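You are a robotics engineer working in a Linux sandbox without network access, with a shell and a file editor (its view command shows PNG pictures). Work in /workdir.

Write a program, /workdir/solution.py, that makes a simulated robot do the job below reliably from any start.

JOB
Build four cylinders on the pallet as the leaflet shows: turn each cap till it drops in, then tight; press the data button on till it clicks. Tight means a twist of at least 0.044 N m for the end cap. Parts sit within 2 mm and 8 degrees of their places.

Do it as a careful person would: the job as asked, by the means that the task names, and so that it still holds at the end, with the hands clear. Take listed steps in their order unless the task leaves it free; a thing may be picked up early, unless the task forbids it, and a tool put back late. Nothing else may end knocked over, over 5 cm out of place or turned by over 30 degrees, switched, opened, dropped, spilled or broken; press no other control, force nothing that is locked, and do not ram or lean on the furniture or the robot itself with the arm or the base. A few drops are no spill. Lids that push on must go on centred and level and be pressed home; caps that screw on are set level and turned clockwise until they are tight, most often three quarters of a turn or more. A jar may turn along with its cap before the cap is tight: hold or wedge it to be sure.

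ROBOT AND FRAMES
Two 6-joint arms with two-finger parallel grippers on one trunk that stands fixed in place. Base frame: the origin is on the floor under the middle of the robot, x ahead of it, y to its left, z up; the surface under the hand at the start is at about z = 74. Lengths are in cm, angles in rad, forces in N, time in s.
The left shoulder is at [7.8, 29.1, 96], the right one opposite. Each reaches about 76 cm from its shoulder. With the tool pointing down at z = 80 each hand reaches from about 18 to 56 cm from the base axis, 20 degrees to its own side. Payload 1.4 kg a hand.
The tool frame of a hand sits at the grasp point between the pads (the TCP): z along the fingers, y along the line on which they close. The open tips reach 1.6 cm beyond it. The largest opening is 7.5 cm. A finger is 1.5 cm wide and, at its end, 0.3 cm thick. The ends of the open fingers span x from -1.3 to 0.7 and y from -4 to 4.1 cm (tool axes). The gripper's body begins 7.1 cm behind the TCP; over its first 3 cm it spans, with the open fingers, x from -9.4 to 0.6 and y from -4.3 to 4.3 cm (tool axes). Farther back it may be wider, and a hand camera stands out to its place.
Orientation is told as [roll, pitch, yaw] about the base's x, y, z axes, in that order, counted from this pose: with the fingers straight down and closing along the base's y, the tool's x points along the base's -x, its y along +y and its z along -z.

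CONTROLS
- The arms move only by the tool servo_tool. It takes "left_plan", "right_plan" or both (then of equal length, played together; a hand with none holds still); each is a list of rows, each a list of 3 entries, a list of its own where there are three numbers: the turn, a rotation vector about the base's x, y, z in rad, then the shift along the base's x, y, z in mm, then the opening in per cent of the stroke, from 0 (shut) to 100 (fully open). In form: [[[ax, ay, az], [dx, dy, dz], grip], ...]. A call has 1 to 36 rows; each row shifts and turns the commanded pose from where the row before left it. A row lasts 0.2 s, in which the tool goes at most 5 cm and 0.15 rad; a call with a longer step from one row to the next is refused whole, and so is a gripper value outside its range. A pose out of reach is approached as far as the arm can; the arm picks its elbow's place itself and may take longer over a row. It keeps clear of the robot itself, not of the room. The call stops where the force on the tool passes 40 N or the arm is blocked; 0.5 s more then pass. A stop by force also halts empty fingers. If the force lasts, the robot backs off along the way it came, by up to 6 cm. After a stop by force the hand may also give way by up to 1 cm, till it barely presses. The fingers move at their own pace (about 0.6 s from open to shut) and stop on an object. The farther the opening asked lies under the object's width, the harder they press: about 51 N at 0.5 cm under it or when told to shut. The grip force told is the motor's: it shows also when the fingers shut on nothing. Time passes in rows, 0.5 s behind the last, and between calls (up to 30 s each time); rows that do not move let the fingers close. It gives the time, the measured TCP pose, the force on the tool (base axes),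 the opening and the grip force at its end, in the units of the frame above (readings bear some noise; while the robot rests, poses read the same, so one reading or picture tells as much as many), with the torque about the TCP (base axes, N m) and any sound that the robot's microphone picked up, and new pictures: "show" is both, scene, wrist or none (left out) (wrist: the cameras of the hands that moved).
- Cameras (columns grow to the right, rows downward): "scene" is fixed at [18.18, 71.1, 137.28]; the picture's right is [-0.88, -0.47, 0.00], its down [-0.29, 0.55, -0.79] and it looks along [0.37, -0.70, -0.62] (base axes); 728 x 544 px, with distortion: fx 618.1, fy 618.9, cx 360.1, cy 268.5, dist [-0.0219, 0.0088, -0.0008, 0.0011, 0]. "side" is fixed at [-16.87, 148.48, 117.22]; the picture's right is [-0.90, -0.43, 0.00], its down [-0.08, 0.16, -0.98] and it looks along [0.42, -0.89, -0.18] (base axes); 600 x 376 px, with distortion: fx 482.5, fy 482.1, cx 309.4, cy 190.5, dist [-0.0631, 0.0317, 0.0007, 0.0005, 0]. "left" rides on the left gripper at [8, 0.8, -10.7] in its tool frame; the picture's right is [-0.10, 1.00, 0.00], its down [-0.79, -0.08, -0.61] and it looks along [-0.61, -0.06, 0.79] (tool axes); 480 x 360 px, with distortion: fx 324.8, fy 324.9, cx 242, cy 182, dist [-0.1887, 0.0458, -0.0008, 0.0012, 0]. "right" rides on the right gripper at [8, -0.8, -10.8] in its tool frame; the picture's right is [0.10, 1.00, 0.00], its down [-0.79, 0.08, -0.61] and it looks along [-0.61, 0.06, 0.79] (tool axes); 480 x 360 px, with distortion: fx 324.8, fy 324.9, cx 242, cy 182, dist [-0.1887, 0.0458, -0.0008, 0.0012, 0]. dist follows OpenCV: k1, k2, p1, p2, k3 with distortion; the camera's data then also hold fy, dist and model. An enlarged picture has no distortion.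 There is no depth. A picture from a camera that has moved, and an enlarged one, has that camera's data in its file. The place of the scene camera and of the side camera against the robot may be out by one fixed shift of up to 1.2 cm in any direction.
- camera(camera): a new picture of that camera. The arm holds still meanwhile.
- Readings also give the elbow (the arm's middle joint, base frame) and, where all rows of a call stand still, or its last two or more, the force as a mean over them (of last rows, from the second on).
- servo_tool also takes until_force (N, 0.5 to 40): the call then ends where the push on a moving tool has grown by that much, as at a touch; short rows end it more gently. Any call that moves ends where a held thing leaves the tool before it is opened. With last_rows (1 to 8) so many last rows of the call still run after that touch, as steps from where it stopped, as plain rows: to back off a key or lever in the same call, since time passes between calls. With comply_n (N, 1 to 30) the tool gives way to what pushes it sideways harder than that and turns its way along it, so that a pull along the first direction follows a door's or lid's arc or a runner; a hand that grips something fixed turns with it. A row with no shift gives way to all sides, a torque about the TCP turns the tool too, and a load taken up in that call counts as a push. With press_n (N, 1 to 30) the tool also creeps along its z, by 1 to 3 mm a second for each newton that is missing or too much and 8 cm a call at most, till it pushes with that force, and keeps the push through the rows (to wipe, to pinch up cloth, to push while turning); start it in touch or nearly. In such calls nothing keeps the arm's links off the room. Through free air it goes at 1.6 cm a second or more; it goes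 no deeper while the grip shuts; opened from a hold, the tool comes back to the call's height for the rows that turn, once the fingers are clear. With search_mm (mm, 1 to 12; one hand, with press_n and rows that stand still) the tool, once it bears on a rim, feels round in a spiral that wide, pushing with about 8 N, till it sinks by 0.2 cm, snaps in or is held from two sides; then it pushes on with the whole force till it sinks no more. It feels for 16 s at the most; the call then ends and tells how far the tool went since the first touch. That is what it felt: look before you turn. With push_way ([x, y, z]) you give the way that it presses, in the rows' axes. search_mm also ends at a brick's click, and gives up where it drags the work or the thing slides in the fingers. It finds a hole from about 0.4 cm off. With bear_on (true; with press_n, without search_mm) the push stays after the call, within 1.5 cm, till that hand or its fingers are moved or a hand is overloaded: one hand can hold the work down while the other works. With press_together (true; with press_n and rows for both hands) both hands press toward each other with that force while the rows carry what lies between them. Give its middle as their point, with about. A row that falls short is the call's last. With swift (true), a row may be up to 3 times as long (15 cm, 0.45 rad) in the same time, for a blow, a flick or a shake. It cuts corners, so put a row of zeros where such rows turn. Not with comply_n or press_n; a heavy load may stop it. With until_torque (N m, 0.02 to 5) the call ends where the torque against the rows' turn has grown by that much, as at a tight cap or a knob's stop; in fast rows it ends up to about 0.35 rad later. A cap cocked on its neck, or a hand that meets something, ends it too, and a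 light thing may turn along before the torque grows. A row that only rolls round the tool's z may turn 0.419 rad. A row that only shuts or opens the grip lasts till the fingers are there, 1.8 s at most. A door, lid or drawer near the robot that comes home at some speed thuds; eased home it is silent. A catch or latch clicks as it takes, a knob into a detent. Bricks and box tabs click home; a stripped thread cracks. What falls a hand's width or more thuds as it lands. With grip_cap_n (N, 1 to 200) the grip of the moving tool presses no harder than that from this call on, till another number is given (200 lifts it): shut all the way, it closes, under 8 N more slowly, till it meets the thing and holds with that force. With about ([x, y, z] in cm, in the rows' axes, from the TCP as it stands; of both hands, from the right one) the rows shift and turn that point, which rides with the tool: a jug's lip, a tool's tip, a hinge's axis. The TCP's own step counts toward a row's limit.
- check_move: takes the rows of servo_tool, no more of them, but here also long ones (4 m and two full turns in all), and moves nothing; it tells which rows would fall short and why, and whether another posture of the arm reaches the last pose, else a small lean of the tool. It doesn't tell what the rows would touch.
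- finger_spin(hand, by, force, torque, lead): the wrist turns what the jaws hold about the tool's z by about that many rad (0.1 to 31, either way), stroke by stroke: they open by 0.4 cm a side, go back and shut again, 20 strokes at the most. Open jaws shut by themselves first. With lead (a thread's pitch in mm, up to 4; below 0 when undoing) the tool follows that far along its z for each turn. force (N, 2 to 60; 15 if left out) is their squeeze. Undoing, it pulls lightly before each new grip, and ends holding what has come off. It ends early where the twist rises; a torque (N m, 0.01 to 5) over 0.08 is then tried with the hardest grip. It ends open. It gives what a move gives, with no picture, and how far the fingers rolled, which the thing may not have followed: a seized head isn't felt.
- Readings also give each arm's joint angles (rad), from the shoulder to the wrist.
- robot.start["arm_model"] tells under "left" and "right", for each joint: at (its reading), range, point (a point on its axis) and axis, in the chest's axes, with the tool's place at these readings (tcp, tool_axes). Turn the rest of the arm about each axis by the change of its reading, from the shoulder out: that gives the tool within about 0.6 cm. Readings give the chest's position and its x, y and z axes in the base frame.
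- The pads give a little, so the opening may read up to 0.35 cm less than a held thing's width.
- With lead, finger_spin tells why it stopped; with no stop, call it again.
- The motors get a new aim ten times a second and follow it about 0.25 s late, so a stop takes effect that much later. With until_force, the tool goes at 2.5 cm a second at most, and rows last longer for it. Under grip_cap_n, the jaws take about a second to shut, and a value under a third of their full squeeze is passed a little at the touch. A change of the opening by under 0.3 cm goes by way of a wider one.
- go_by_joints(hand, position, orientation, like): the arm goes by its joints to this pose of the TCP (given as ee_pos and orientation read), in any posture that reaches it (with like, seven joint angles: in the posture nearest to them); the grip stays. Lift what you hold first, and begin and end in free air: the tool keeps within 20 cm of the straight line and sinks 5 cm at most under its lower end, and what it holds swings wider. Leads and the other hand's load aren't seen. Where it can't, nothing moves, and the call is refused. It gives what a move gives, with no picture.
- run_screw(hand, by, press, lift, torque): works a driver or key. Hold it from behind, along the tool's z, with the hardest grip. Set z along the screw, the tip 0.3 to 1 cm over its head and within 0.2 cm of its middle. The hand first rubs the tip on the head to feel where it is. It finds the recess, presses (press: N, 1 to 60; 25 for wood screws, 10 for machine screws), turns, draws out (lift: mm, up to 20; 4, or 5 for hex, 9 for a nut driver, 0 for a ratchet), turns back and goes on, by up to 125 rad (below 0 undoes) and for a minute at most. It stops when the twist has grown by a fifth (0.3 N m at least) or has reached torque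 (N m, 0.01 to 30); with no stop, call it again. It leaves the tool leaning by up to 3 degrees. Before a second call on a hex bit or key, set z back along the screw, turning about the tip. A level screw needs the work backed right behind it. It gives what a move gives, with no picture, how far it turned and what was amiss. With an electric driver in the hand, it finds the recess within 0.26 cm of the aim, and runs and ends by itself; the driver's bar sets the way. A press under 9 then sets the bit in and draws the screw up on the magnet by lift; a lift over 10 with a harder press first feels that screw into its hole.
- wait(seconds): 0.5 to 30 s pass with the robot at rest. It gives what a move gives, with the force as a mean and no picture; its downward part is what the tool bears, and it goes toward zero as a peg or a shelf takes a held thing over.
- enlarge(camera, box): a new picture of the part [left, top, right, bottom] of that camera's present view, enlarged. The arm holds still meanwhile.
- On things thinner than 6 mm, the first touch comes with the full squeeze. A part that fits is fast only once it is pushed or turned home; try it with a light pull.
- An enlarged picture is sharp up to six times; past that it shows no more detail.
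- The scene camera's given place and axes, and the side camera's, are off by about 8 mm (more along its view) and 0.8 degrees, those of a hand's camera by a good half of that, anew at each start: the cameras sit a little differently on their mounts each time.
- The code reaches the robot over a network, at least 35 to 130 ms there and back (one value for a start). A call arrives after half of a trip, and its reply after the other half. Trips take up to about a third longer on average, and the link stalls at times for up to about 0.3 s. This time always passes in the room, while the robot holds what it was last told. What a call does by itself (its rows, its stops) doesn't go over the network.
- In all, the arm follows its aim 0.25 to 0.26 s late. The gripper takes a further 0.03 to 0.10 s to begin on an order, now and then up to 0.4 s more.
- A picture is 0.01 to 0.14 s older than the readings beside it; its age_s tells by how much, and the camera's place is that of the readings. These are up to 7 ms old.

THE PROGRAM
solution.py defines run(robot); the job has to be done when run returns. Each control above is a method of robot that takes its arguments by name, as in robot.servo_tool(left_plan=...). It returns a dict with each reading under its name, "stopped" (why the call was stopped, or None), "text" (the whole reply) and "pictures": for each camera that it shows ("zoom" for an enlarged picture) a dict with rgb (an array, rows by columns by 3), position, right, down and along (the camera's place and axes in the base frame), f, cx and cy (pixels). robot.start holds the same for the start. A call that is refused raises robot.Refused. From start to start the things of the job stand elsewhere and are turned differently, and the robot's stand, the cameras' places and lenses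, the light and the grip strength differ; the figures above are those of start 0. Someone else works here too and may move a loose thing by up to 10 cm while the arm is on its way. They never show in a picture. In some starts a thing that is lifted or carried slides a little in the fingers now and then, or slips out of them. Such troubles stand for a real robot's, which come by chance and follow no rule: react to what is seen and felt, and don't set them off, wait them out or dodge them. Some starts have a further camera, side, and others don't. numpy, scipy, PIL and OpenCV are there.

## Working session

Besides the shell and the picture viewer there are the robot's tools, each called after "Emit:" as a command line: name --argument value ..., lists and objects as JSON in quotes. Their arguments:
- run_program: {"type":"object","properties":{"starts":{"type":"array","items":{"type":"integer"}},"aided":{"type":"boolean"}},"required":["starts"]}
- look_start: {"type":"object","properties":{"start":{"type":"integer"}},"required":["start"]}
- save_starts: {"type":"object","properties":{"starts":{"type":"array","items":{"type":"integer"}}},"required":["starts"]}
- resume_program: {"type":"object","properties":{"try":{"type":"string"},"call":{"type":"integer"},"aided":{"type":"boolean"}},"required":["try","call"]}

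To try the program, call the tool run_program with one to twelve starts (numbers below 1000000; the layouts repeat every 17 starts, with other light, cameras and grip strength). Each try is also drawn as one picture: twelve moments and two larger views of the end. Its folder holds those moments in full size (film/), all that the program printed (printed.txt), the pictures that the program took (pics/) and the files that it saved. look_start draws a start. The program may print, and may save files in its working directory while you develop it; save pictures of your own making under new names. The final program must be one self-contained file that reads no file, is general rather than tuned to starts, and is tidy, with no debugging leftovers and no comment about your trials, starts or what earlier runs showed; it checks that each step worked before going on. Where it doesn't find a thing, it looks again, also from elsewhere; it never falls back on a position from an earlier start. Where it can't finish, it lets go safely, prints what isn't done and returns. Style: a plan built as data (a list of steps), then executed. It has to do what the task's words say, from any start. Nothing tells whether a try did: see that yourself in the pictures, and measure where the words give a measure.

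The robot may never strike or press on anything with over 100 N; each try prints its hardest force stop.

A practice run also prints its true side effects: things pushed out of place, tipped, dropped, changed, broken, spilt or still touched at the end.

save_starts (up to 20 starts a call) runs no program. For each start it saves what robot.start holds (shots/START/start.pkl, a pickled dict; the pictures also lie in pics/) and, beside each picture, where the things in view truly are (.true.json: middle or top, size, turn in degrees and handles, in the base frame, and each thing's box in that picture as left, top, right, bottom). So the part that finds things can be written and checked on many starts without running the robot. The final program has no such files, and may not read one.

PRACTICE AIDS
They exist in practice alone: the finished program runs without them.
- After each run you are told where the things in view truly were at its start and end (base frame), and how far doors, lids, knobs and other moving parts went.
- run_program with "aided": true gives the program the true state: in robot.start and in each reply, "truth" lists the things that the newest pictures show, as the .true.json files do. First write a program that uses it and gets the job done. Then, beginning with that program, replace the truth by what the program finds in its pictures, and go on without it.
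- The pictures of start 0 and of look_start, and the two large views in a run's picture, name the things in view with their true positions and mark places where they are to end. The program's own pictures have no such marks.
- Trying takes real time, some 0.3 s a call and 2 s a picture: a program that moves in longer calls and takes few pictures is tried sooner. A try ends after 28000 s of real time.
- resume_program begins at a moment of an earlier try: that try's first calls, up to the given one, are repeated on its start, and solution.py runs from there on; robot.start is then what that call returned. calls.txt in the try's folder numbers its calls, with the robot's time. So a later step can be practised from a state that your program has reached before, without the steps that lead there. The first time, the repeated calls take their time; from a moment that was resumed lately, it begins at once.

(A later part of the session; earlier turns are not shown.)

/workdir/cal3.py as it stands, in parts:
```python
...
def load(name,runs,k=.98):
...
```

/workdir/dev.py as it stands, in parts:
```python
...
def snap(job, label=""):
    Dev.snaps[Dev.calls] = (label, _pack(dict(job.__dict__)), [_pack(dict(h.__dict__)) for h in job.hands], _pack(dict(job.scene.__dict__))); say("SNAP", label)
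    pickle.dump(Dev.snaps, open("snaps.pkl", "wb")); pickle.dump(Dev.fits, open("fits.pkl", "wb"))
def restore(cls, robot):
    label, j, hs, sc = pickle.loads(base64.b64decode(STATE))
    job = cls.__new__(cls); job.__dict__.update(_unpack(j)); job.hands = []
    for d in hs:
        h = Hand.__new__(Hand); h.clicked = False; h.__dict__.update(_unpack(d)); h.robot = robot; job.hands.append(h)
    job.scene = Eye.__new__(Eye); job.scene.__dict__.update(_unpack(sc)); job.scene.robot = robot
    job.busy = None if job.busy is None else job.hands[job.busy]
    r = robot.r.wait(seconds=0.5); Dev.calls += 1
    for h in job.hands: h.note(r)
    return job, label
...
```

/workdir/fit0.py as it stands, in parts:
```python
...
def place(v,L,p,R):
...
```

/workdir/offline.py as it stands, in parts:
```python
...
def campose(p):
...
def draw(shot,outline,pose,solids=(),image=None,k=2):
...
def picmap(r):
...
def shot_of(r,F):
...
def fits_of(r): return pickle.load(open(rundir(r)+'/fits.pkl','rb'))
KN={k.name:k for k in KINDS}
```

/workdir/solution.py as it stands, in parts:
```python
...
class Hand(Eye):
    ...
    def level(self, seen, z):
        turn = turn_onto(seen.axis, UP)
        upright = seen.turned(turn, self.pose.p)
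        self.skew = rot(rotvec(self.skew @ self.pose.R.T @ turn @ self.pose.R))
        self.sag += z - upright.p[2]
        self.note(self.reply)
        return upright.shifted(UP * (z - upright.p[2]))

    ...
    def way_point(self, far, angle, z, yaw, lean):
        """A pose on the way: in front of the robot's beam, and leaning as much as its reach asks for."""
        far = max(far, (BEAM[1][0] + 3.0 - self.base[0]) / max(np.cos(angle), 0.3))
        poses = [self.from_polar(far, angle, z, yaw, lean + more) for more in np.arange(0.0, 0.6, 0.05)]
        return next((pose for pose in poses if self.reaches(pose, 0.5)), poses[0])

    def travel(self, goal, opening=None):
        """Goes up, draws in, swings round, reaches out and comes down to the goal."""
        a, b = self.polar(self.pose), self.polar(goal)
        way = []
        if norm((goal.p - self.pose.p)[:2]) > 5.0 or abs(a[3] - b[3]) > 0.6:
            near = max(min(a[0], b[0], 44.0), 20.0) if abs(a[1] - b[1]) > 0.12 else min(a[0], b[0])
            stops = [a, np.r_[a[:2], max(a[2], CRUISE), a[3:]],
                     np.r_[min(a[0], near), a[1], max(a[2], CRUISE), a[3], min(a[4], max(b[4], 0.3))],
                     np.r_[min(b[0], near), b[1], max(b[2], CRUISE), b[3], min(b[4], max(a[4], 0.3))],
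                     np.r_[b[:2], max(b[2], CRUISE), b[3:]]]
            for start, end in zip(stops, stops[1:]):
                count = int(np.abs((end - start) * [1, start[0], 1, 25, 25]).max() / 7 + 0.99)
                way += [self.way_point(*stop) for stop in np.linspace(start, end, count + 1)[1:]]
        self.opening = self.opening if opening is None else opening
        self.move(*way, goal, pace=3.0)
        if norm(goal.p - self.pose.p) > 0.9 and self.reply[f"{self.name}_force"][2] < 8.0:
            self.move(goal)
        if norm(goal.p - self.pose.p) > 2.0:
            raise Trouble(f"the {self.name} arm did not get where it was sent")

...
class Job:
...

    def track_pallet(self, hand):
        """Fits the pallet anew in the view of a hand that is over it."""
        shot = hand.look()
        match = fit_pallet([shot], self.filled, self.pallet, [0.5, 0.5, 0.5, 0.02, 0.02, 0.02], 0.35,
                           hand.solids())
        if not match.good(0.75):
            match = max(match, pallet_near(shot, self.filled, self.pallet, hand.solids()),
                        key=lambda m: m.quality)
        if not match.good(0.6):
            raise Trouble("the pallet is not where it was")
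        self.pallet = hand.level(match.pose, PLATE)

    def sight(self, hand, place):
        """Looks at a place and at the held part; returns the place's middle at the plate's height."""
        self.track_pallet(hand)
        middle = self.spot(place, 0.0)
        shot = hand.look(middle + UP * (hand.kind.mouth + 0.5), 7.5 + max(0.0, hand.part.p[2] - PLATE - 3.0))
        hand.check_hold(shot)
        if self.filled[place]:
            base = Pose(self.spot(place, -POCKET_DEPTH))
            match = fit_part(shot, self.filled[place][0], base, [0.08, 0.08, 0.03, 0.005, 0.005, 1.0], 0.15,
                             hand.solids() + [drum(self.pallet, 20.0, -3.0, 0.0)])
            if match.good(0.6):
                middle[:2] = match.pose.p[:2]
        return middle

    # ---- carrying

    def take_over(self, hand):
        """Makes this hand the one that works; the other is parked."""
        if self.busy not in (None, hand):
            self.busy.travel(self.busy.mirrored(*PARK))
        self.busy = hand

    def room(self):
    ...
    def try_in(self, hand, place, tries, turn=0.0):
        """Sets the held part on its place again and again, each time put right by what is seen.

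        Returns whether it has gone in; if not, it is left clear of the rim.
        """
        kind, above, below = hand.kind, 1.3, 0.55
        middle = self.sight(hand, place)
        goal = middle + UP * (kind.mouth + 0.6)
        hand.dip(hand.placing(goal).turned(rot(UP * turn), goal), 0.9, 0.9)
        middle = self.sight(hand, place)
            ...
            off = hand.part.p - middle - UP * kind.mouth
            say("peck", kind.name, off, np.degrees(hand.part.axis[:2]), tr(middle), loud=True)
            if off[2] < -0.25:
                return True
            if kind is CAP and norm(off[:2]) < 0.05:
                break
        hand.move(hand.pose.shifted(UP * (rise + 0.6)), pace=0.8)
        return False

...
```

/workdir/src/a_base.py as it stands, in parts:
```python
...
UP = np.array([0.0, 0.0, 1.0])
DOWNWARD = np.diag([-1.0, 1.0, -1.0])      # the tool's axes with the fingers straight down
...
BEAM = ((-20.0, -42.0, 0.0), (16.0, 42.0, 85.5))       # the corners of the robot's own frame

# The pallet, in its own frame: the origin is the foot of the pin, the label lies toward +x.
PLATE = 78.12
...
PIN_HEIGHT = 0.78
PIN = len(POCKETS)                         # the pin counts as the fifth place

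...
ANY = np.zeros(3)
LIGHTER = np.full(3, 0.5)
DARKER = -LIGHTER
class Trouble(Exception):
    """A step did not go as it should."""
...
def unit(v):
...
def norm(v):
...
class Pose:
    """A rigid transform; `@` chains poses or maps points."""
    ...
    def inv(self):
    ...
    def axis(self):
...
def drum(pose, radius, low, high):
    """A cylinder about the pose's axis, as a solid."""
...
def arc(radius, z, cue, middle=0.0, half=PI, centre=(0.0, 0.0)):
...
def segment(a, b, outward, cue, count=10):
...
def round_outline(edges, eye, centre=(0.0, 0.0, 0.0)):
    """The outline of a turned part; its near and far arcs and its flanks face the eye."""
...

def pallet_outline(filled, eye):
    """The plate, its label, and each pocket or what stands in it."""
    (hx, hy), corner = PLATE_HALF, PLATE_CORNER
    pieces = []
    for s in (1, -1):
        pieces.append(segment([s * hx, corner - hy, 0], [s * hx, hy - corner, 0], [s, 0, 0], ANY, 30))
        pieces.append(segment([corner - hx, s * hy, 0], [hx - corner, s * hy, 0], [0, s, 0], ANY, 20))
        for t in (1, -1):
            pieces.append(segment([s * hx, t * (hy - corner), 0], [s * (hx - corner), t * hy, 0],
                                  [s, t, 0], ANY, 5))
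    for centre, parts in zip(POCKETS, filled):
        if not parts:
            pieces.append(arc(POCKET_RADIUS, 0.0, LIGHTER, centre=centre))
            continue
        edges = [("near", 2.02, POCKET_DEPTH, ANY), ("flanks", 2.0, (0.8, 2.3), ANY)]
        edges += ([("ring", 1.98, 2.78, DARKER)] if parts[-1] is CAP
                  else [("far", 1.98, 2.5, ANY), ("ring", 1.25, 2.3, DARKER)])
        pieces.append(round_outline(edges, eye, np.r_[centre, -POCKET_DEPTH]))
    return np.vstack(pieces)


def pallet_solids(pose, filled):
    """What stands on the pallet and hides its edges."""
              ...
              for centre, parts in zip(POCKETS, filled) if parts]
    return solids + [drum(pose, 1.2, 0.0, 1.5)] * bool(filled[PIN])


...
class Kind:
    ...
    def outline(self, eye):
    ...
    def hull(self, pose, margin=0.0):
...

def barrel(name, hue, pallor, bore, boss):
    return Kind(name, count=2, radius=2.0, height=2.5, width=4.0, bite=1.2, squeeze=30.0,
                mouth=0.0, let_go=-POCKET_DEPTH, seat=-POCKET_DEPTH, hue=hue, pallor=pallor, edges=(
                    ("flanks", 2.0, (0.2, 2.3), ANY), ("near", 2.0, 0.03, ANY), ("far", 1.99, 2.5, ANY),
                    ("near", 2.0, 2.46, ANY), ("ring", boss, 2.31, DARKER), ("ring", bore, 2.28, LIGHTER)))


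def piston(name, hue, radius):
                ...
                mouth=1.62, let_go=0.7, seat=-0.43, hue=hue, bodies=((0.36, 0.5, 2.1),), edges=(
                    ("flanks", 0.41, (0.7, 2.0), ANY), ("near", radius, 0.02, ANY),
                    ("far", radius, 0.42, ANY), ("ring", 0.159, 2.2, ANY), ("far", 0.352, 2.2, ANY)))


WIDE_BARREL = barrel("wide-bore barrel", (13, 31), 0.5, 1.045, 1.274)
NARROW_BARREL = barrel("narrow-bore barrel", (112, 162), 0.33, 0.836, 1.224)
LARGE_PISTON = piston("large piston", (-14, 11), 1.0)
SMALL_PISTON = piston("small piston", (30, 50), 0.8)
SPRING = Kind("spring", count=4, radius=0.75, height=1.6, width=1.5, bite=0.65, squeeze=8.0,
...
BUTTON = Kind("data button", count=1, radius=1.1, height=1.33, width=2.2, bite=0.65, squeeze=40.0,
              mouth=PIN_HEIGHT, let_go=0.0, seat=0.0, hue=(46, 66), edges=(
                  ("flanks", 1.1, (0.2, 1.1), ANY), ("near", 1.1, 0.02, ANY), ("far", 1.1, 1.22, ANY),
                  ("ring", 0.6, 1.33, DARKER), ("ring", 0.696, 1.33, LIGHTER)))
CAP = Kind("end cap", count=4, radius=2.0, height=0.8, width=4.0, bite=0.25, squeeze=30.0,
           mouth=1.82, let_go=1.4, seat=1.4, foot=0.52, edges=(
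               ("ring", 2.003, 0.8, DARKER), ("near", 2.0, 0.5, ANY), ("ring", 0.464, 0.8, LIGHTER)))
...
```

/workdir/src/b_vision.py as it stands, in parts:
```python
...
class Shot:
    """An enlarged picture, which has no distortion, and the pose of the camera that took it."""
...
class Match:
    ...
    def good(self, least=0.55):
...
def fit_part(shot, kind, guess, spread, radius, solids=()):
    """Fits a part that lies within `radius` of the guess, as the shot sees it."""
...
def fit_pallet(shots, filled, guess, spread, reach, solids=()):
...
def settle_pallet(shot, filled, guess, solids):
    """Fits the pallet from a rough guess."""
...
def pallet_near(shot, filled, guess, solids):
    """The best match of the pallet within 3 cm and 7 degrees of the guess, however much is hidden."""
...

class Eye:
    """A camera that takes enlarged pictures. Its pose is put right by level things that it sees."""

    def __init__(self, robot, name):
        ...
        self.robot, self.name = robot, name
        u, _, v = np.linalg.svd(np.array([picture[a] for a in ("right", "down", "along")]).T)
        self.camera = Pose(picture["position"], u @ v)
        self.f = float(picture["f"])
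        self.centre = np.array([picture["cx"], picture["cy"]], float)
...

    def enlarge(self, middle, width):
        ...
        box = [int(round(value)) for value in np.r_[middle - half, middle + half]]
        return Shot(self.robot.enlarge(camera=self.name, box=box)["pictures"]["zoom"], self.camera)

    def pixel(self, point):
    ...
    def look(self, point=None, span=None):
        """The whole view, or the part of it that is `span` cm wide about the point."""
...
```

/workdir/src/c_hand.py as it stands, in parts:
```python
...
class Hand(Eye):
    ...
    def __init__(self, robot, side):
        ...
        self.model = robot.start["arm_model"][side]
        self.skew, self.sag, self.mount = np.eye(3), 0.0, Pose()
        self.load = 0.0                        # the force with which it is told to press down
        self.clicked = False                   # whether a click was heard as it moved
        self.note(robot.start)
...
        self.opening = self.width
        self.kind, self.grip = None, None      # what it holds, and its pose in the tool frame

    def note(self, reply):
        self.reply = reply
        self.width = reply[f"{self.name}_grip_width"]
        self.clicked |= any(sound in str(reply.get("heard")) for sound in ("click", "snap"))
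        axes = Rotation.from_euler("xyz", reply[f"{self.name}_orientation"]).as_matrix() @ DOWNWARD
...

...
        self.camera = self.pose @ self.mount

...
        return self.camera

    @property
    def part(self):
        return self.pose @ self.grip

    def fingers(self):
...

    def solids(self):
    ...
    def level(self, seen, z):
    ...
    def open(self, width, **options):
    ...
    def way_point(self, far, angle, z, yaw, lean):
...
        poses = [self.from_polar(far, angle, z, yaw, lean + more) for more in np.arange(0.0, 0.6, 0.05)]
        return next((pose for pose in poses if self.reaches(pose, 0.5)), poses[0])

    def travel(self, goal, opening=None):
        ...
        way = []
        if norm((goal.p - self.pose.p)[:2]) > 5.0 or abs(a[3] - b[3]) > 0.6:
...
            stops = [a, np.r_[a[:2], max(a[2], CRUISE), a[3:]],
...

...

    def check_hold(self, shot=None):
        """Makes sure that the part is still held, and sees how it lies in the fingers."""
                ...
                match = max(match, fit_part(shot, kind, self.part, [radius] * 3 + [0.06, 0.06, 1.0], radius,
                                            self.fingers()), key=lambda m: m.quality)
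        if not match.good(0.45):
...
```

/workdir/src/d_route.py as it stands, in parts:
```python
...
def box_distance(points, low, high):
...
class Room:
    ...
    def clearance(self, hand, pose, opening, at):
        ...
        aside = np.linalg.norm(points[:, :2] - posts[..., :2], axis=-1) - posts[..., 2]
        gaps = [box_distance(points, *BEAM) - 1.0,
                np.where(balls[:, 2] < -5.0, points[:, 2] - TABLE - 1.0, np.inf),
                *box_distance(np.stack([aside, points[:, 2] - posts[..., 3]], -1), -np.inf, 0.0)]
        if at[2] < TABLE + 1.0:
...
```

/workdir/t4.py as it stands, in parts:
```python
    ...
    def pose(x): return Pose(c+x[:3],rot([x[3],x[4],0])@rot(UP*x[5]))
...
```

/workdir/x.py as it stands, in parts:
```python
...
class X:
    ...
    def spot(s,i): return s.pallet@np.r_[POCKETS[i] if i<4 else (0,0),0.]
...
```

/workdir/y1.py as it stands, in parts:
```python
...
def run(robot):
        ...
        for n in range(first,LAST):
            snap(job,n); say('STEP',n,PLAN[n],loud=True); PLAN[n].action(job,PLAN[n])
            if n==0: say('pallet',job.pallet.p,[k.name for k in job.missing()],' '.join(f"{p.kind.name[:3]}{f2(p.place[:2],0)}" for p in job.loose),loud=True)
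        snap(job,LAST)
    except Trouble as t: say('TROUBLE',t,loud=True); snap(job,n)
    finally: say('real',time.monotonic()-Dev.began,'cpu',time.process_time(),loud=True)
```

View /workdir/view/m.png

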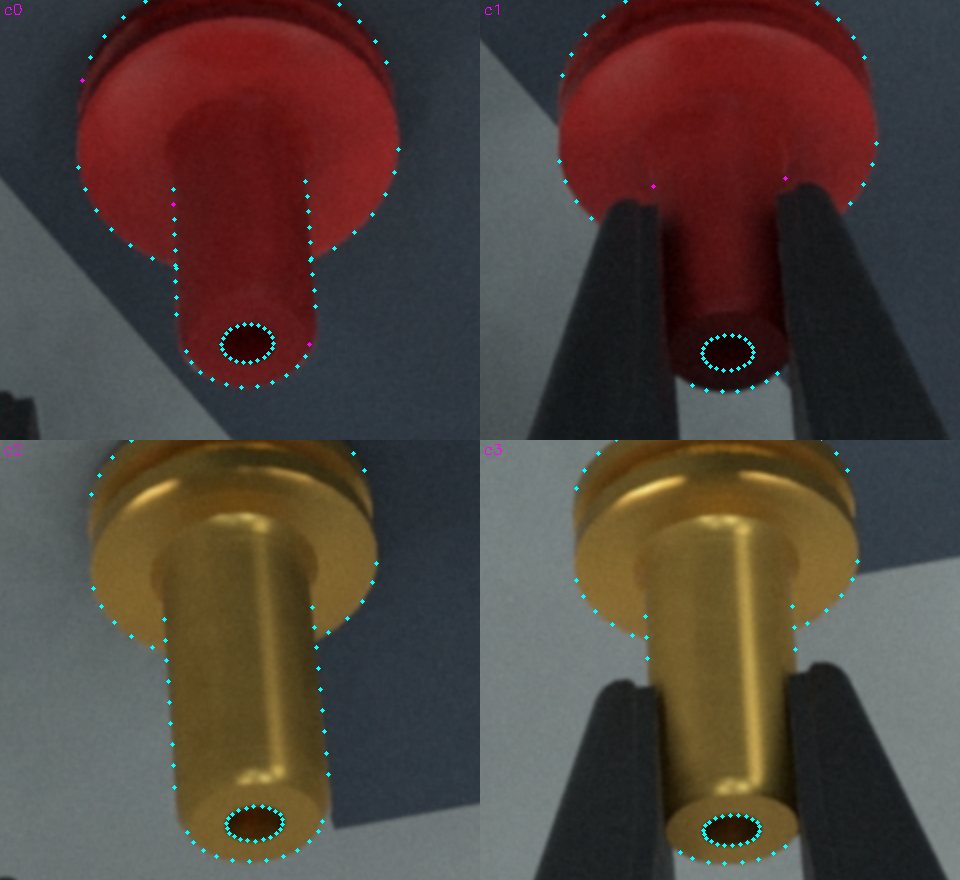

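```bash
cd /workdir; python3 - <<'EOF'
import re
p='src/a_base.py'; s=open(p).read()
a=s.index("# The pallet, in its own frame"); b=s.index("PIN = len(POCKETS)")
s=s[:a]+'''# The pallet, in its own frame, whose origin is the foot of the pin.
PLATE = 78.15
PLATE_HALF = (5.655, 8.385)
PLATE_CORNER = 1.02
PLATE_THICKNESS = 1.45
POCKETS = ((3.357, 5.622), (-3.357, -5.622), (3.357, -5.622), (-3.357, 5.622))
POCKET_RADIUS = 2.09
POCKET_DEPTH = 0.7
PIN_HEIGHT = 0.78
'''+s[b:]
a=s.index("def pallet_outline"); b=s.index("def pallet_solids")
s=s[:a]+'''def pallet_outline(filled, eye):
    """The plate, by its lower edge on the near sides, and each pocket or what stands in it."""
    (hx, hy), corner = PLATE_HALF, PLATE_CORNER
    half = np.array([[hx, corner - hy, 0], [hx, hy - corner, 0], [hx - corner, hy, 0], [corner - hx, hy, 0]])
    corners = np.vstack([half, -half])
    pieces = []
    for a, b in zip(corners, np.roll(corners, -1, 0)):
        outward = unit(np.cross(b - a, UP))
        down, cue = (UP * PLATE_THICKNESS, DARKER) if (eye - a) @ outward > 0 else (0.0, ANY)
        pieces.append(segment(a - down, b - down, outward, cue, int(2 + 2 * norm(b - a))))
    for centre, parts in zip(POCKETS, filled):
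        if not parts:
            pieces.append(arc(POCKET_RADIUS, 0.0, LIGHTER, centre=centre))
            continue
        edges = [("near", 2.055, POCKET_DEPTH, ANY), ("flanks", 2.0, (0.9, 2.3), ANY)]
        edges += ([("ring", 2.0, POCKET_DEPTH + CAP.seat + CAP.height, DARKER)] if parts[-1] is CAP
                  else [("far", 2.0, 2.5, ANY), ("ring", 1.258, 2.32, DARKER)])
        pieces.append(round_outline(edges, eye, np.r_[centre, -POCKET_DEPTH]))
    return np.vstack(pieces)


'''+s[b:]
s=re.sub(r"SIZES = .*","SIZES = {}",s)
s=s.replace('''def barrel(name, hue, pallor, bore, boss):''','''def barrel(name, hue, pallor, bore):''')
s=s.replace('''("flanks", 2.0, (0.2, 2.3), ANY), ("near", 2.0, 0.03, ANY), ("far", 1.99, 2.5, ANY),
                    ("near", 2.0, 2.46, ANY), ("ring", boss, 2.31, DARKER), ("ring", bore, 2.28, LIGHTER)))''','''("flanks", 2.0, (0.2, 2.3), ANY), ("near", 2.0, 0.06, ANY), ("far", 1.995, 2.5, ANY),
                    ("near", 2.005, 2.48, ANY), ("ring", 1.258, 2.32, DARKER), ("ring", bore, 2.295, LIGHTER)))''')
s=s.replace("0.5, 1.045, 1.274)","0.5, 1.028)").replace("0.33, 0.836, 1.224)","0.33, 0.83)")
s=s.replace('''("flanks", 0.41, (0.7, 2.0), ANY), ("near", radius, 0.02, ANY),
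                    ("far", radius, 0.42, ANY), ("ring", 0.159, 2.2, ANY), ("far", 0.352, 2.2, ANY)))''','''("flanks", 0.407, (0.7, 2.0), ANY), ("near", radius, 0.01, ANY),
                    ("far", radius, 0.43, ANY), ("ring", 0.149, 2.2, ANY), ("far", 0.36, 2.18, ANY)))''')
s=s.replace('''(30, 50), 0.8)''','''(30, 50), 0.793)''')
open(p,'w').write(s)

p='src/b_vision.py'; s=open(p).read()
s=s.replace('''        u, _, v = np.linalg.svd(np.array([picture[a] for a in ("right", "down", "along")]).T)
        self.camera = Pose(picture["position"], u @ v)
''','''        self.camera = told_pose(picture)
''')
s=s.replace('''class Eye:
''','''def told_pose(picture):
    """The pose of a picture's camera, as the robot tells it."""
    u, _, v = np.linalg.svd(np.array([picture[axis] for axis in ("right", "down", "along")]).T)
    return Pose(picture["position"], u @ v)


class Eye:
''')
s=s.replace('''        return Shot(self.robot.enlarge(camera=self.name, box=box)["pictures"]["zoom"], self.camera)
''','''        picture = self.robot.enlarge(camera=self.name, box=box)["pictures"]["zoom"]
        return Shot(picture, self.viewpoint(picture))

    def viewpoint(self, picture):
        return self.camera
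''')
open(p,'w').write(s)

p='src/c_hand.py'; s=open(p).read()
a=s.index("        self.skew, self.sag, self.mount ="); b=s.index("    @property\n    def part")
s=s[:a]+'''        self.skew, self.sag, self.mount = np.eye(3), 0.0, Pose()
        self.load = 0.0                        # the force with which it is told to press down
        self.clicked = False                   # whether a click was heard as it moved
        self.note(robot.start)
        self.mount = self.told_mount = self.pose.inv() @ told_pose(robot.start["pictures"][side])
        self.locate(self.reading)
        self.opening = self.width
        self.kind, self.grip = None, None      # what it holds, and its pose in the tool frame

    def note(self, reply):
        self.reply = reply
        self.width = reply[f"{self.name}_grip_width"]
        self.clicked |= any(sound in str(reply.get("heard")) for sound in ("click", "snap"))
        axes = Rotation.from_euler("xyz", reply[f"{self.name}_orientation"]).as_matrix() @ DOWNWARD
        self.locate(Pose(reply[f"{self.name}_ee_pos"], axes))

    def locate(self, reading):
        self.reading = reading
        self.pose = Pose(reading.p + UP * self.sag, reading.R @ self.skew)
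        self.camera = self.pose @ self.mount

    def viewpoint(self, picture):
        self.locate(told_pose(picture) @ self.told_mount.inv())    # the arm may have settled since
        return self.camera

'''+s[b:]
s=s.replace("self.note(self.reply)","self.locate(self.reading)")
s=s.replace('''        far = max(far, (BEAM[1][0] + 3.0 - self.base[0]) / max(np.cos(angle), 0.3))
''','''        far = max(far, (BEAM[1][0] + 3.0 - self.base[0]) / max(np.cos(angle), 0.3),
                  np.interp(z, [93.0, 99.0], [21.5 + 9.0 * lean, 0.0]))
''')
s=s.replace('"""A pose on the way: in front of the robot\'s beam, and leaning','"""A pose on the way: clear of the beam and the shoulder, leaning')
s=s.replace("near = max(min(a[0], b[0], 44.0), 20.0)","near = min(a[0], b[0], 44.0)")
s=s.replace('''            near = min(a[0], b[0], 44.0) if abs(a[1] - b[1]) > 0.12 else min(a[0], b[0])''','''            near = min(a[0], b[0], 44.0 if abs(a[1] - b[1]) > 0.12 else np.inf)''')
open(p,'w').write(s)

p='src/d_route.py'; s=open(p).read()
s=s.replace('''        gaps = [box_distance(points, *BEAM) - 1.0,
''','''        gaps = [box_distance(points, *BEAM) - 1.0,
                np.linalg.norm((points - hand.base)[:, :2], axis=1) - 8.0,
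''')
open(p,'w').write(s)

p='src/e_job.py'; s=open(p).read()
s=s.replace('''            if off[2] < -0.25:
                return True
''','''            if off[2] < -0.25:
                return True
            ray = hand.part.p - hand.camera.p      # it rests on the rim, which tells how far off it is
            middle[:2] += 0.8 * ray[:2] / ray[2] * max(off[2], -0.05)
''')
open(p,'w').write(s)
p='dev.py'; s=open(p).read()
s=s.replace("h.clicked = False; h.__dict__","h.__dict__")
open(p,'w').write(s)
EOF
grep -n "def way_point" -A8 src/c_hand.py; python3 build.py y1.py; cat > t9.py <<'EOF'
exec(open('offline.py').read())
r='029'; FF=fits_of(r); pm=picmap(r)
for c in (163,187,190,213,216,239,263,266,269,272,275,278):
    F=max([F for F in FF if F['call']==c],key=lambda F:F['q']); s=shot_of(r,F); filled=[[KN[n] for n in f] for f in F['filled']]
    p=Pose(*F['pose']); p=Pose(s.camera.p+(p.p-s.camera.p)*1.021,p.R); m=settle_pallet(s,filled,p,F['solids'])
    G=[G for G in FF if G['call']==c+1]; s2=shot_of(r,dict(call=c+1,cam=F['cam'])); s2.camera=s.camera@(campose(json.load(open(pm[c]))).inv()@campose(json.load(open(pm[c+1]))))
    T=s2.camera@Pose(*G[0]['cam']).inv(); k=KN[G[0]['kind']]; g=T@Pose(*G[0]['pose']); g=Pose(s2.camera.p+(g.p-s2.camera.p)/.98,g.R)
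    tf=lambda S:[np.c_[q[:,:3]@T.R.T,q[:,3]-q[:,:3]@T.R.T@T.p-.05] for q in S]
    h=fit_part(s2,k,g,[.3]*3+[.06,.06,1],.3,tf(G[0]['solids'])); loc=m.pose.inv()@h.pose.p; i=np.argmin([norm(loc[:2]-P) for P in POCKETS]); out=''
    mid=np.r_[POCKETS[i],0]
    if filled[i]:
        b=fit_part(s2,filled[i][0],Pose(m.pose@np.r_[POCKETS[i],-POCKET_DEPTH],m.pose.R),[.08,.08,.03,.005,.005,1],.15,tf(G[0]['solids'])+[k.hull(h.pose,.04),drum(m.pose,20,-3,0)])
        bl=m.pose.inv()@b.pose.p-np.r_[POCKETS[i],-POCKET_DEPTH]; out=f'barrel {bl.round(2)} q{b.quality:.2f}'; mid=mid+bl
    print(c,f'pallet q{m.quality:.2f}',np.degrees(m.pose.axis[:2]).round(1),k.name,(loc-mid-UP*k.mouth).round(2),f'q{h.quality:.2f}',out)
EOF
python3 t9.py
```

```text
188:    def way_point(self, far, angle, z, yaw, lean):
189-        """A pose on the way: clear of the beam and the shoulder, leaning as much as its reach asks for."""
190-        far = max(far, (BEAM[1][0] + 3.0 - self.base[0]) / max(np.cos(angle), 0.3),
191-                  np.interp(z, [93.0, 99.0], [21.5 + 9.0 * lean, 0.0]))
192-        poses = [self.from_polar(far, angle, z, yaw, lean + more) for more in np.arange(0.0, 0.6, 0.05)]
193-        return next((pose for pose in poses if self.reaches(pose, 0.5)), poses[0])
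194-
195-    def travel(self, goal, opening=None):
196-        """Goes up, draws in, swings round, reaches out and comes down to the goal."""
163 pallet q0.95 [-0.1  0.2] narrow-bore barrel [-0.14  0.05 -0.4 ] q0.80 
187 pallet q0.92 [-0.4 -0. ] wide-bore barrel [-0.17 -0.33  0.04] q0.78 
190 pallet q0.86 [-0.7 -0. ] wide-bore barrel [ 0.01  0.27 -0.31] q0.70 
213 pallet q0.89 [ 0.1 -0.3] large piston [ 0.18 -0.17 -0.07] q0.92 barrel [-0.01 -0.02  0.02] q0.84
216 pallet q0.88 [ 0.1 -0.3] large piston [ 0.01  0.01 -0.48] q0.86 barrel [0.01 0.13 0.05] q0.81
239 pallet q0.81 [1.4 0.3] small piston [-0.18  0.21 -0.2 ] q0.78 barrel [-0.01 -0.06 -0.  ] q0.57
263 pallet q0.91 [ 0.2 -0.4] small piston [ 0.27 -0.2   0.06] q0.98 barrel [-0.03 -0.01  0.04] q0.82
266 pallet q0.90 [-0.  -0.6] small piston [-0.04  0.02 -0.01] q0.98 barrel [0.02 0.03 0.06] q0.88
269 pallet q0.91 [ 0.1 -0.3] small piston [0.04 0.04 0.05] q0.97 barrel [ 0.05 -0.04  0.04] q0.76
272 pallet q0.95 [-0.1 -0.3] small piston [ 0.25 -0.14  0.09] q0.97 barrel [-0.06  0.03  0.06] q0.72
275 pallet q0.93 [ 0.1 -0.6] small piston [-0.07  0.05  0.  ] q0.97 barrel [-0.05  0.05  0.08] q0.70
278 pallet q0.91 [-0.3 -0.5] small piston [-0.07  0.04 -0.46] q0.84 barrel [-0.07  0.06  0.07] q0.74
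```

```bash
cd /workdir; cat >> t9.py <<'EOF'
    if c in (239,190):
        cv2.imwrite(f'view/c{c}a.png',draw(s,pallet_outline(filled,m.pose.inv()@s.camera.p),m.pose,pallet_solids(m.pose,filled)+F['solids']))
        kk,pp,so=(filled[i][0],b.pose,tf(G[0]['solids'])+[k.hull(h.pose,.04),drum(m.pose,20,-3,0)]) if filled[i] else (k,h.pose,tf(G[0]['solids']))
        cv2.imwrite(f'view/c{c}b.png',draw(s2,kk.outline(pp.inv()@s2.camera.p),pp,so))
EOF
python3 t9.py >/dev/null; python3 mont.py view/m.png 2 0.62 view/c239a.png view/c239b.png view/c190a.png view/c190b.png
```

```text
(no output)
```

View /workdir/view/m.png

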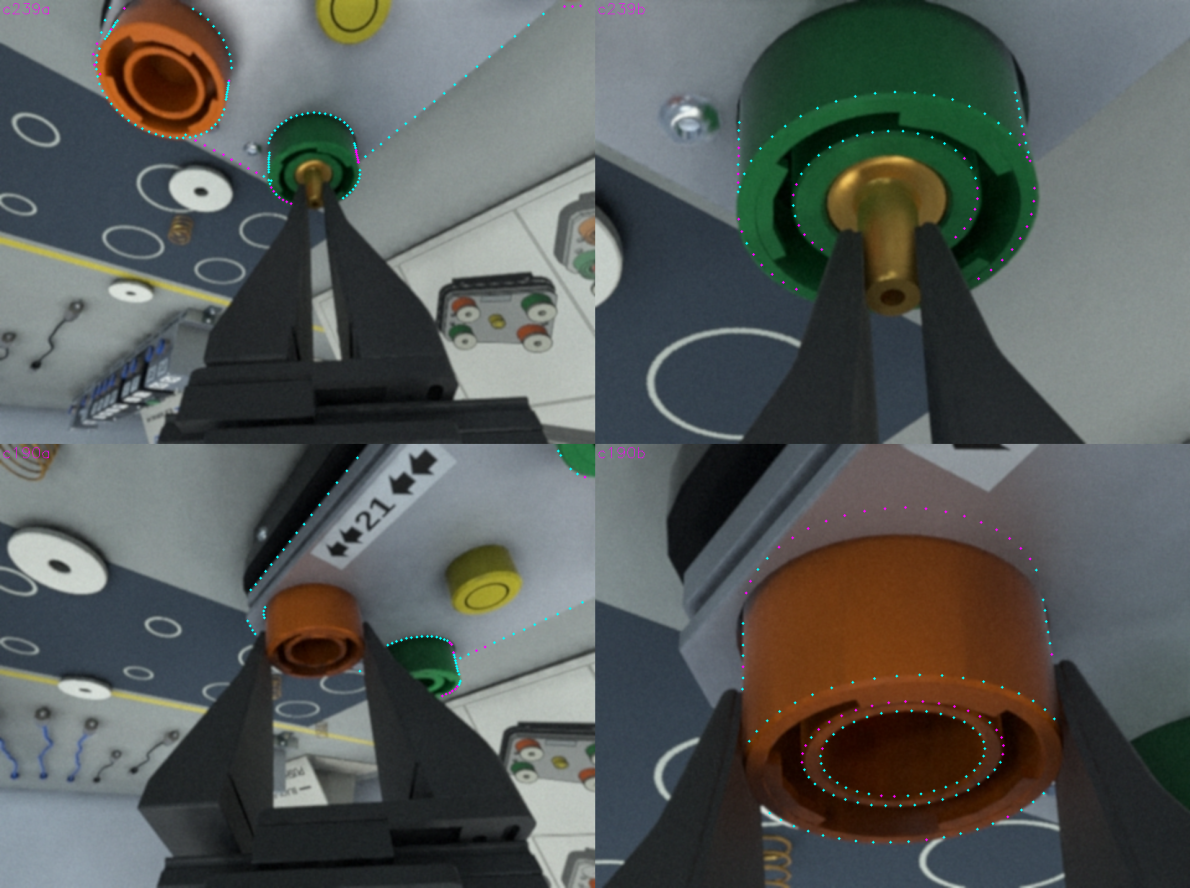

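```bash
cd /workdir; python3 - <<'EOF'
p='src/a_base.py'; s=open(p).read()
s=s.replace('''        pieces.append(round_outline(edges, eye, np.r_[centre, -POCKET_DEPTH]))
    return np.vstack(pieces)''','''        pieces.append(round_outline(edges, eye, np.r_[centre, -POCKET_DEPTH]))
    return np.vstack(pieces + [round_outline(kind.edges[:3], eye) for kind in filled[PIN]])''')
s=s.replace("[drum(pose, 1.2, 0.0, 1.5)] * bool(filled[PIN])","[drum(pose, 1.0, 0.1, 1.15)] * bool(filled[PIN])")
open(p,'w').write(s)
p='src/e_job.py'; s=open(p).read()
a=s.index('    def track_pallet'); b=s.index('    # ---- carrying')
s=s[:a]+'''    def track_pallet(self, hand, point=None, span=None):
        """Fits the pallet anew in the view of a hand that is over it; returns a picture of the point."""
        shots = [hand.look()] + ([hand.look(point, span)] if span else [])
        spread = [0.5, 0.5, 0.3, 0.01, 0.01, 0.02]
        match = fit_pallet(shots[:1], self.filled, self.pallet, spread, 0.35, hand.solids())
        if not match.good(0.7):
            match = max(match, pallet_near(shots[0], self.filled, self.pallet, hand.solids()),
                        key=lambda m: m.quality)
        if not match.good(0.6):
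            raise Trouble("the pallet is not where it was")
        if span:
            match = fit_pallet(shots, self.filled, match.pose, spread, 0.15, hand.solids())
        self.pallet = hand.level(match.pose, PLATE)
        shots[-1].camera = hand.camera
        return shots[-1]

    def surround(self, place, kind):
        """What hides the lower edges of a part that sinks into its place."""
        rim = kind.mouth - 0.12
        return [drum(Pose(self.spot(place, 0.0)), 3.0, -3.0, -0.12 if kind is BUTTON else rim)]

    def sight(self, hand, place):
        """Looks at a place and at the held part; returns the place's middle at the plate's height."""
        kind = hand.kind
        shot = self.track_pallet(hand, self.spot(place, max(kind.mouth, 0.8)),
                                 8.0 + max(0.0, hand.part.p[2] - PLATE - 3.0))
        hand.check_hold(shot, self.surround(place, kind))
        middle = self.spot(place, 0.0)
        if self.filled[place]:
            base = Pose(self.spot(place, -POCKET_DEPTH))
            match = fit_part(shot, self.filled[place][0], base, [0.1, 0.1, 0.1, 0.005, 0.005, 1.0], 0.15,
                             hand.solids() + [drum(self.pallet, 20.0, -3.0, 0.0)])
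            if match.good(0.6):
                middle = match.pose.p + UP * POCKET_DEPTH
        return middle

'''+s[b:]
s=s.replace('''        self.track_pallet(hand)
        home = Pose(self.spot(place, kind.seat))
        shot = hand.look(home @ (UP * kind.height), 7.0)
''','''        shot = self.track_pallet(hand, self.spot(place, kind.seat + kind.height - 0.5), 7.5)
        home = Pose(self.spot(place, kind.seat))
''')
open(p,'w').write(s)
p='src/c_hand.py'; s=open(p).read()
s=s.replace("def check_hold(self, shot=None):","def check_hold(self, shot=None, solids=()):")
s=s.replace('''                                            self.fingers()), key''','''                                            self.fingers() + list(solids)), key''')
open(p,'w').write(s)
EOF
python3 build.py y1.py
```

```text
(no output)
```

```bash
cd /workdir; sed -i 's/, loud=True)/)/' src/e_job.py; sed -i "s/say('STEP',n,PLAN\[n\],loud=True)/say('STEP',n,PLAN[n])/; s/say('TROUBLE',t,loud=True)/say('TROUBLE',n,PLAN[n],t,loud=True)/" y1.py; python3 build.py y1.py; cat > sm.py <<'EOF'
import sys,glob,re
for r in sys.argv[1].split(','):
    pat=re.compile(sys.argv[2] if len(sys.argv)>2 else 'STEP|peck|inspect|pressed|turned|TROUBLE|real')
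    for d in sorted(glob.glob(f'/workdir/runs/{r}*')):
        print(d)
        for l in open(d+'/log.txt'):
            if pat.search(l): print(re.sub(r' \d+s\]',']',l.rstrip())[:int(sys.argv[3]) if len(sys.argv)>3 else 170].replace('-bore barrel','').replace(' piston','P'))
EOF
```

```text
(no output)
```

Emit:
run_program --starts '[1,3]' --aided true

```text
start 1: the program ran to its end; ended at 248 s after 237 calls; force stops 0; side effects: wj piston is still touched; picture: runs/030_start1/film.png
truly, at the start (base frame, cm): workpiece pallet middle [38.8, 2.5, 76.4], turned 180.0 degrees; wide-bore barrel middle [59.3, 31.4, 75.2], turned 114.0 degrees; large piston middle [27.4, 3.2, 75.1], turned -11.0 degrees; coil spring middle [41.3, -16.9, 74.8], turned -116.0 degrees; narrow-bore barrel middle [49.9, -1.1, 75.2], turned -154.0 degrees; small piston middle [31.2, 21.0, 75.1], turned -62.0 degrees; coil spring middle [24.6, 10.5, 74.8], turned -156.0 degrees; wide-bore barrel middle [39.2, 24.8, 75.2], turned 6.0 degrees; large piston middle [35.5, 16.1, 75.1], turned -171.0 degrees; coil spring middle [52.3, -24.5, 74.8], turned -53.0 degrees; narrow-bore barrel middle [31.3, 35.1, 75.2], turned 41.0 degrees; small piston middle [48.7, 14.5, 75.1], turned -66.0 degrees; coil spring middle [24.4, -4.3, 74.8], turned -3.0 degrees; end cap middle [41.7, -29.7, 74.4], turned 56.0 degrees; end cap middle [25.6, -10.3, 74.4], turned 16.0 degrees; end cap middle [27.9, -26.3, 74.4], turned 64.0 degrees
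truly, at the end (base frame, cm): workpiece pallet middle [38.8, 2.5, 76.4], turned 180.0 degrees; wide-bore barrel middle [35.5, -3.1, 78.7], turned 64.0 degrees; large piston middle [27.4, 3.2, 75.1], turned -11.0 degrees; coil spring middle [41.3, -16.9, 74.8], turned -116.0 degrees; narrow-bore barrel middle [42.1, -3.1, 78.7], turned -123.0 degrees; small piston middle [31.2, 21.0, 75.1], turned -62.0 degrees; coil spring middle [24.6, 10.5, 74.8], turned -156.0 degrees; wide-bore barrel middle [42.1, 8.1, 78.7], turned -14.0 degrees; large piston middle [41.8, 7.8, 83.7], turned -176.0 degrees; coil spring middle [52.3, -24.5, 74.8], turned -53.0 degrees; narrow-bore barrel middle [35.5, 8.1, 78.7], turned -34.0 degrees; small piston middle [48.7, 14.5, 75.1], turned -66.0 degrees; coil spring middle [24.4, -4.3, 74.8], turned -3.0 degrees; end cap middle [41.7, -29.7, 74.4], turned 56.0 degrees; end cap middle [25.6, -10.3, 74.4], turned 16.0 degrees; end cap middle [27.9, -26.3, 74.4], turned 64.0 degrees
[45 12s] pallet [37.94,1.22,78.15] [] wid[38.0,24.0] nar[49.0,-2.0] lar[26.0,2.0] lar[35.0,15.0] sma[30.0,20.0] sma[48.0,13.0] spr[24.0,9.0] spr[41.0,-18.0] end[40.0,-14.0] dat[18.0,-24.0] spr[24.0,-6.0] end[25.0,-12.0] end[27.0,-28.0] wid[59.0,31.0] spr[52.0,-26.0] end[41.0,-31.0] nar[30.0,34.0]
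[237 247s] TROUBLE 6 large piston at pocket 1 the large piston is not seen in the fingers
[237 247s] real 286.45 cpu 35.65

start 3: the program ran to its end; ended at 66 s after 104 calls; force stops 0; side effects: none; picture: runs/030_start3/film.png
truly, at the start (base frame, cm): workpiece pallet middle [41.6, -3.3, 76.4], turned 178.0 degrees; wide-bore barrel middle [58.8, 15.9, 75.2], turned 78.0 degrees; large piston middle [35.5, 22.7, 75.1], turned 34.0 degrees; coil spring middle [60.4, -14.9, 74.8], turned -24.0 degrees; narrow-bore barrel middle [52.6, 14.1, 75.2], turned -174.0 degrees; small piston middle [31.6, -5.0, 75.1], turned -169.0 degrees; coil spring middle [34.4, -39.0, 74.8], turned -102.0 degrees; wide-bore barrel middle [40.7, 20.9, 75.2], turned 95.0 degrees; large piston middle [32.0, -11.5, 75.1], turned 103.0 degrees; coil spring middle [56.0, -15.0, 74.8], turned 88.0 degrees; narrow-bore barrel middle [39.2, 11.4, 75.2], turned -78.0 degrees; small piston middle [32.9, 18.4, 75.1], turned -133.0 degrees; coil spring middle [28.1, -19.0, 74.8], turned -149.0 degrees; end cap middle [54.8, 0.3, 74.4], turned 7.0 degrees; end cap middle [48.5, -26.1, 74.4], turned -100.0 degrees; end cap middle [36.3, -19.4, 74.4], turned -170.0 degrees
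truly, at the end (base frame, cm): workpiece pallet middle [41.6, -3.3, 76.4], turned 178.0 degrees; wide-bore barrel middle [58.8, 15.9, 75.2], turned 78.0 degrees; large piston middle [35.5, 22.7, 75.1], turned 34.0 degrees; coil spring middle [60.4, -14.9, 74.8], turned -24.0 degrees; narrow-bore barrel middle [52.6, 14.1, 75.2], turned -174.0 degrees; small piston middle [31.6, -5.0, 75.1], turned -169.0 degrees; coil spring middle [34.4, -39.0, 74.8], turned -102.0 degrees; wide-bore barrel middle [40.7, 20.9, 75.2], turned 95.0 degrees; large piston middle [32.0, -11.5, 75.1], turned 103.0 degrees; coil spring middle [56.0, -15.0, 74.8], turned 88.0 degrees; narrow-bore barrel middle [39.2, 11.4, 75.2], turned -78.0 degrees; small piston middle [32.9, 18.4, 75.1], turned -133.0 degrees; coil spring middle [28.1, -19.0, 74.8], turned -149.0 degrees; end cap middle [54.8, 0.3, 74.4], turned 7.0 degrees; end cap middle [48.5, -26.1, 74.4], turned -100.0 degrees; end cap middle [36.3, -19.4, 74.4], turned -170.0 degrees
[98 54s] pallet [41.61,-2.81,78.15] [] dat[61.0,-7.0] wid[40.0,23.0] wid[59.0,17.0] nar[39.0,13.0] nar[52.0,16.0] lar[35.0,25.0] lar[31.0,-10.0] sma[33.0,20.0] sma[31.0,-3.0] spr[27.0,-18.0] end[35.0,-18.0] end[54.0,2.0] end[48.0,-25.0] end[44.0,-37.0] spr[61.0,-17.0] spr[34.0,-41.0] spr[57.0,-14.0]
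[104 66s] TROUBLE 1 data button on the pin the fingers did not get round the data button
[104 66s] real 108.81 cpu 24.39
```

```bash
cd /workdir; python3 sm.py 030,031
```

```text
/workdir/runs/030_start1
[0] STEP 0 find the pallet and the parts
[45] STEP 1 data button on the pin
[78] peck data button [-0.08,0.1,-0.06] [0.02,-0.05]
[81] peck data button [0.01,0.1,-0.05] [-0.05,-0.01]
[84] peck data button [0.07,0.03,-0.06] [-0.11,0.04]
[87] peck data button [-0.05,-0.08,-0.33] [0.19,0.3]
[93] inspect data button [-0.06,-0.05,0.12] [0.12,0.01] 0.93 109
[96] inspect data button [-0.06,-0.05,0.11] [0.03,0.17] 0.96 109
[97] pressed [-0.11,0.01,-0.1] [0.4, 0.5, 10.8]
[100] inspect data button [-0.06,-0.04,0.11] [0.16,-0.17] 0.95 99
[100] STEP 2 wide at pocket 1
[119] peck wide [0.28,-0.1,0.01] [-0.56,0.52] barrel z79.4 y-14 t0
[122] peck wide [-0.13,0.1,-0.38] [0.57,-0.59] barrel z79.0 y-14 t1
[127] inspect wide [-0.11,0.06,0.12] [-0.08,-0.03] 0.85 144 barrel z78.7 y-14 t0
[127] STEP 3 narrow at pocket 3
[146] peck narrow [0.25,0.32,0.02] [-0.21,-0.27] barrel z79.4 y-123 t0
[149] peck narrow [-0.02,0.03,-0.14] [-0.39,-0.29] barrel z79.3 y-123 t0
[152] peck narrow [-0.06,-0.07,-0.4] [0.57,0.31] barrel z79.0 y-123 t1
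[157] inspect narrow [-0.02,-0.03,0.03] [-0.08,-0.22] 0.83 139 barrel z78.7 y-123 t0
[157] STEP 4 narrow at pocket 4
[176] peck narrow [0.03,-0.08,0.04] [0.0,0.05] barrel z79.5 y-34 t1
[179] peck narrow [-0.13,0.05,0.01] [0.18,-0.47] barrel z79.4 y-34 t1
[182] peck narrow [0.02,-0.07,0.03] [-0.52,0.17] barrel z79.4 y-34 t0
[185] peck narrow [-0.09,0.08,-0.34] [0.73,-0.59] barrel z79.0 y-34 t1
[190] inspect narrow [-0.04,0.03,0.06] [-0.01,0.11] 0.81 139 barrel z78.7 y-34 t0
[190] STEP 5 wide at pocket 2
[208] peck wide [0.17,-0.14,0.04] [-0.57,0.73] barrel z79.4 y65 t1
[211] peck wide [-0.25,0.1,0.06] [1.21,-0.65] barrel z79.4 y64 t1
[214] peck wide [-0.1,-0.06,0.03] [-0.32,0.33] barrel z79.4 y64 t1
[217] peck wide [-0.08,-0.06,0.03] [-0.35,0.09] barrel z79.4 y64 t0
[220] peck wide [-0.1,0.13,-0.35] [0.5,-0.75] barrel z79.0 y64 t1
[225] inspect wide [-0.02,0.06,0.1] [0.04,-0.41] 0.88 144 barrel z78.7 y64 t0
[225] STEP 6 largeP at pocket 1
[237] TROUBLE 6 largeP at pocket 1 the largeP is not seen in the fingers
[237] real 286.45 cpu 35.65
/workdir/runs/030_start3
[0] STEP 0 find the pallet and the parts
[98] STEP 1 data button on the pin
[104] TROUBLE 1 data button on the pin the fingers did not get round the data button
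[104] real 108.81 cpu 24.39
```

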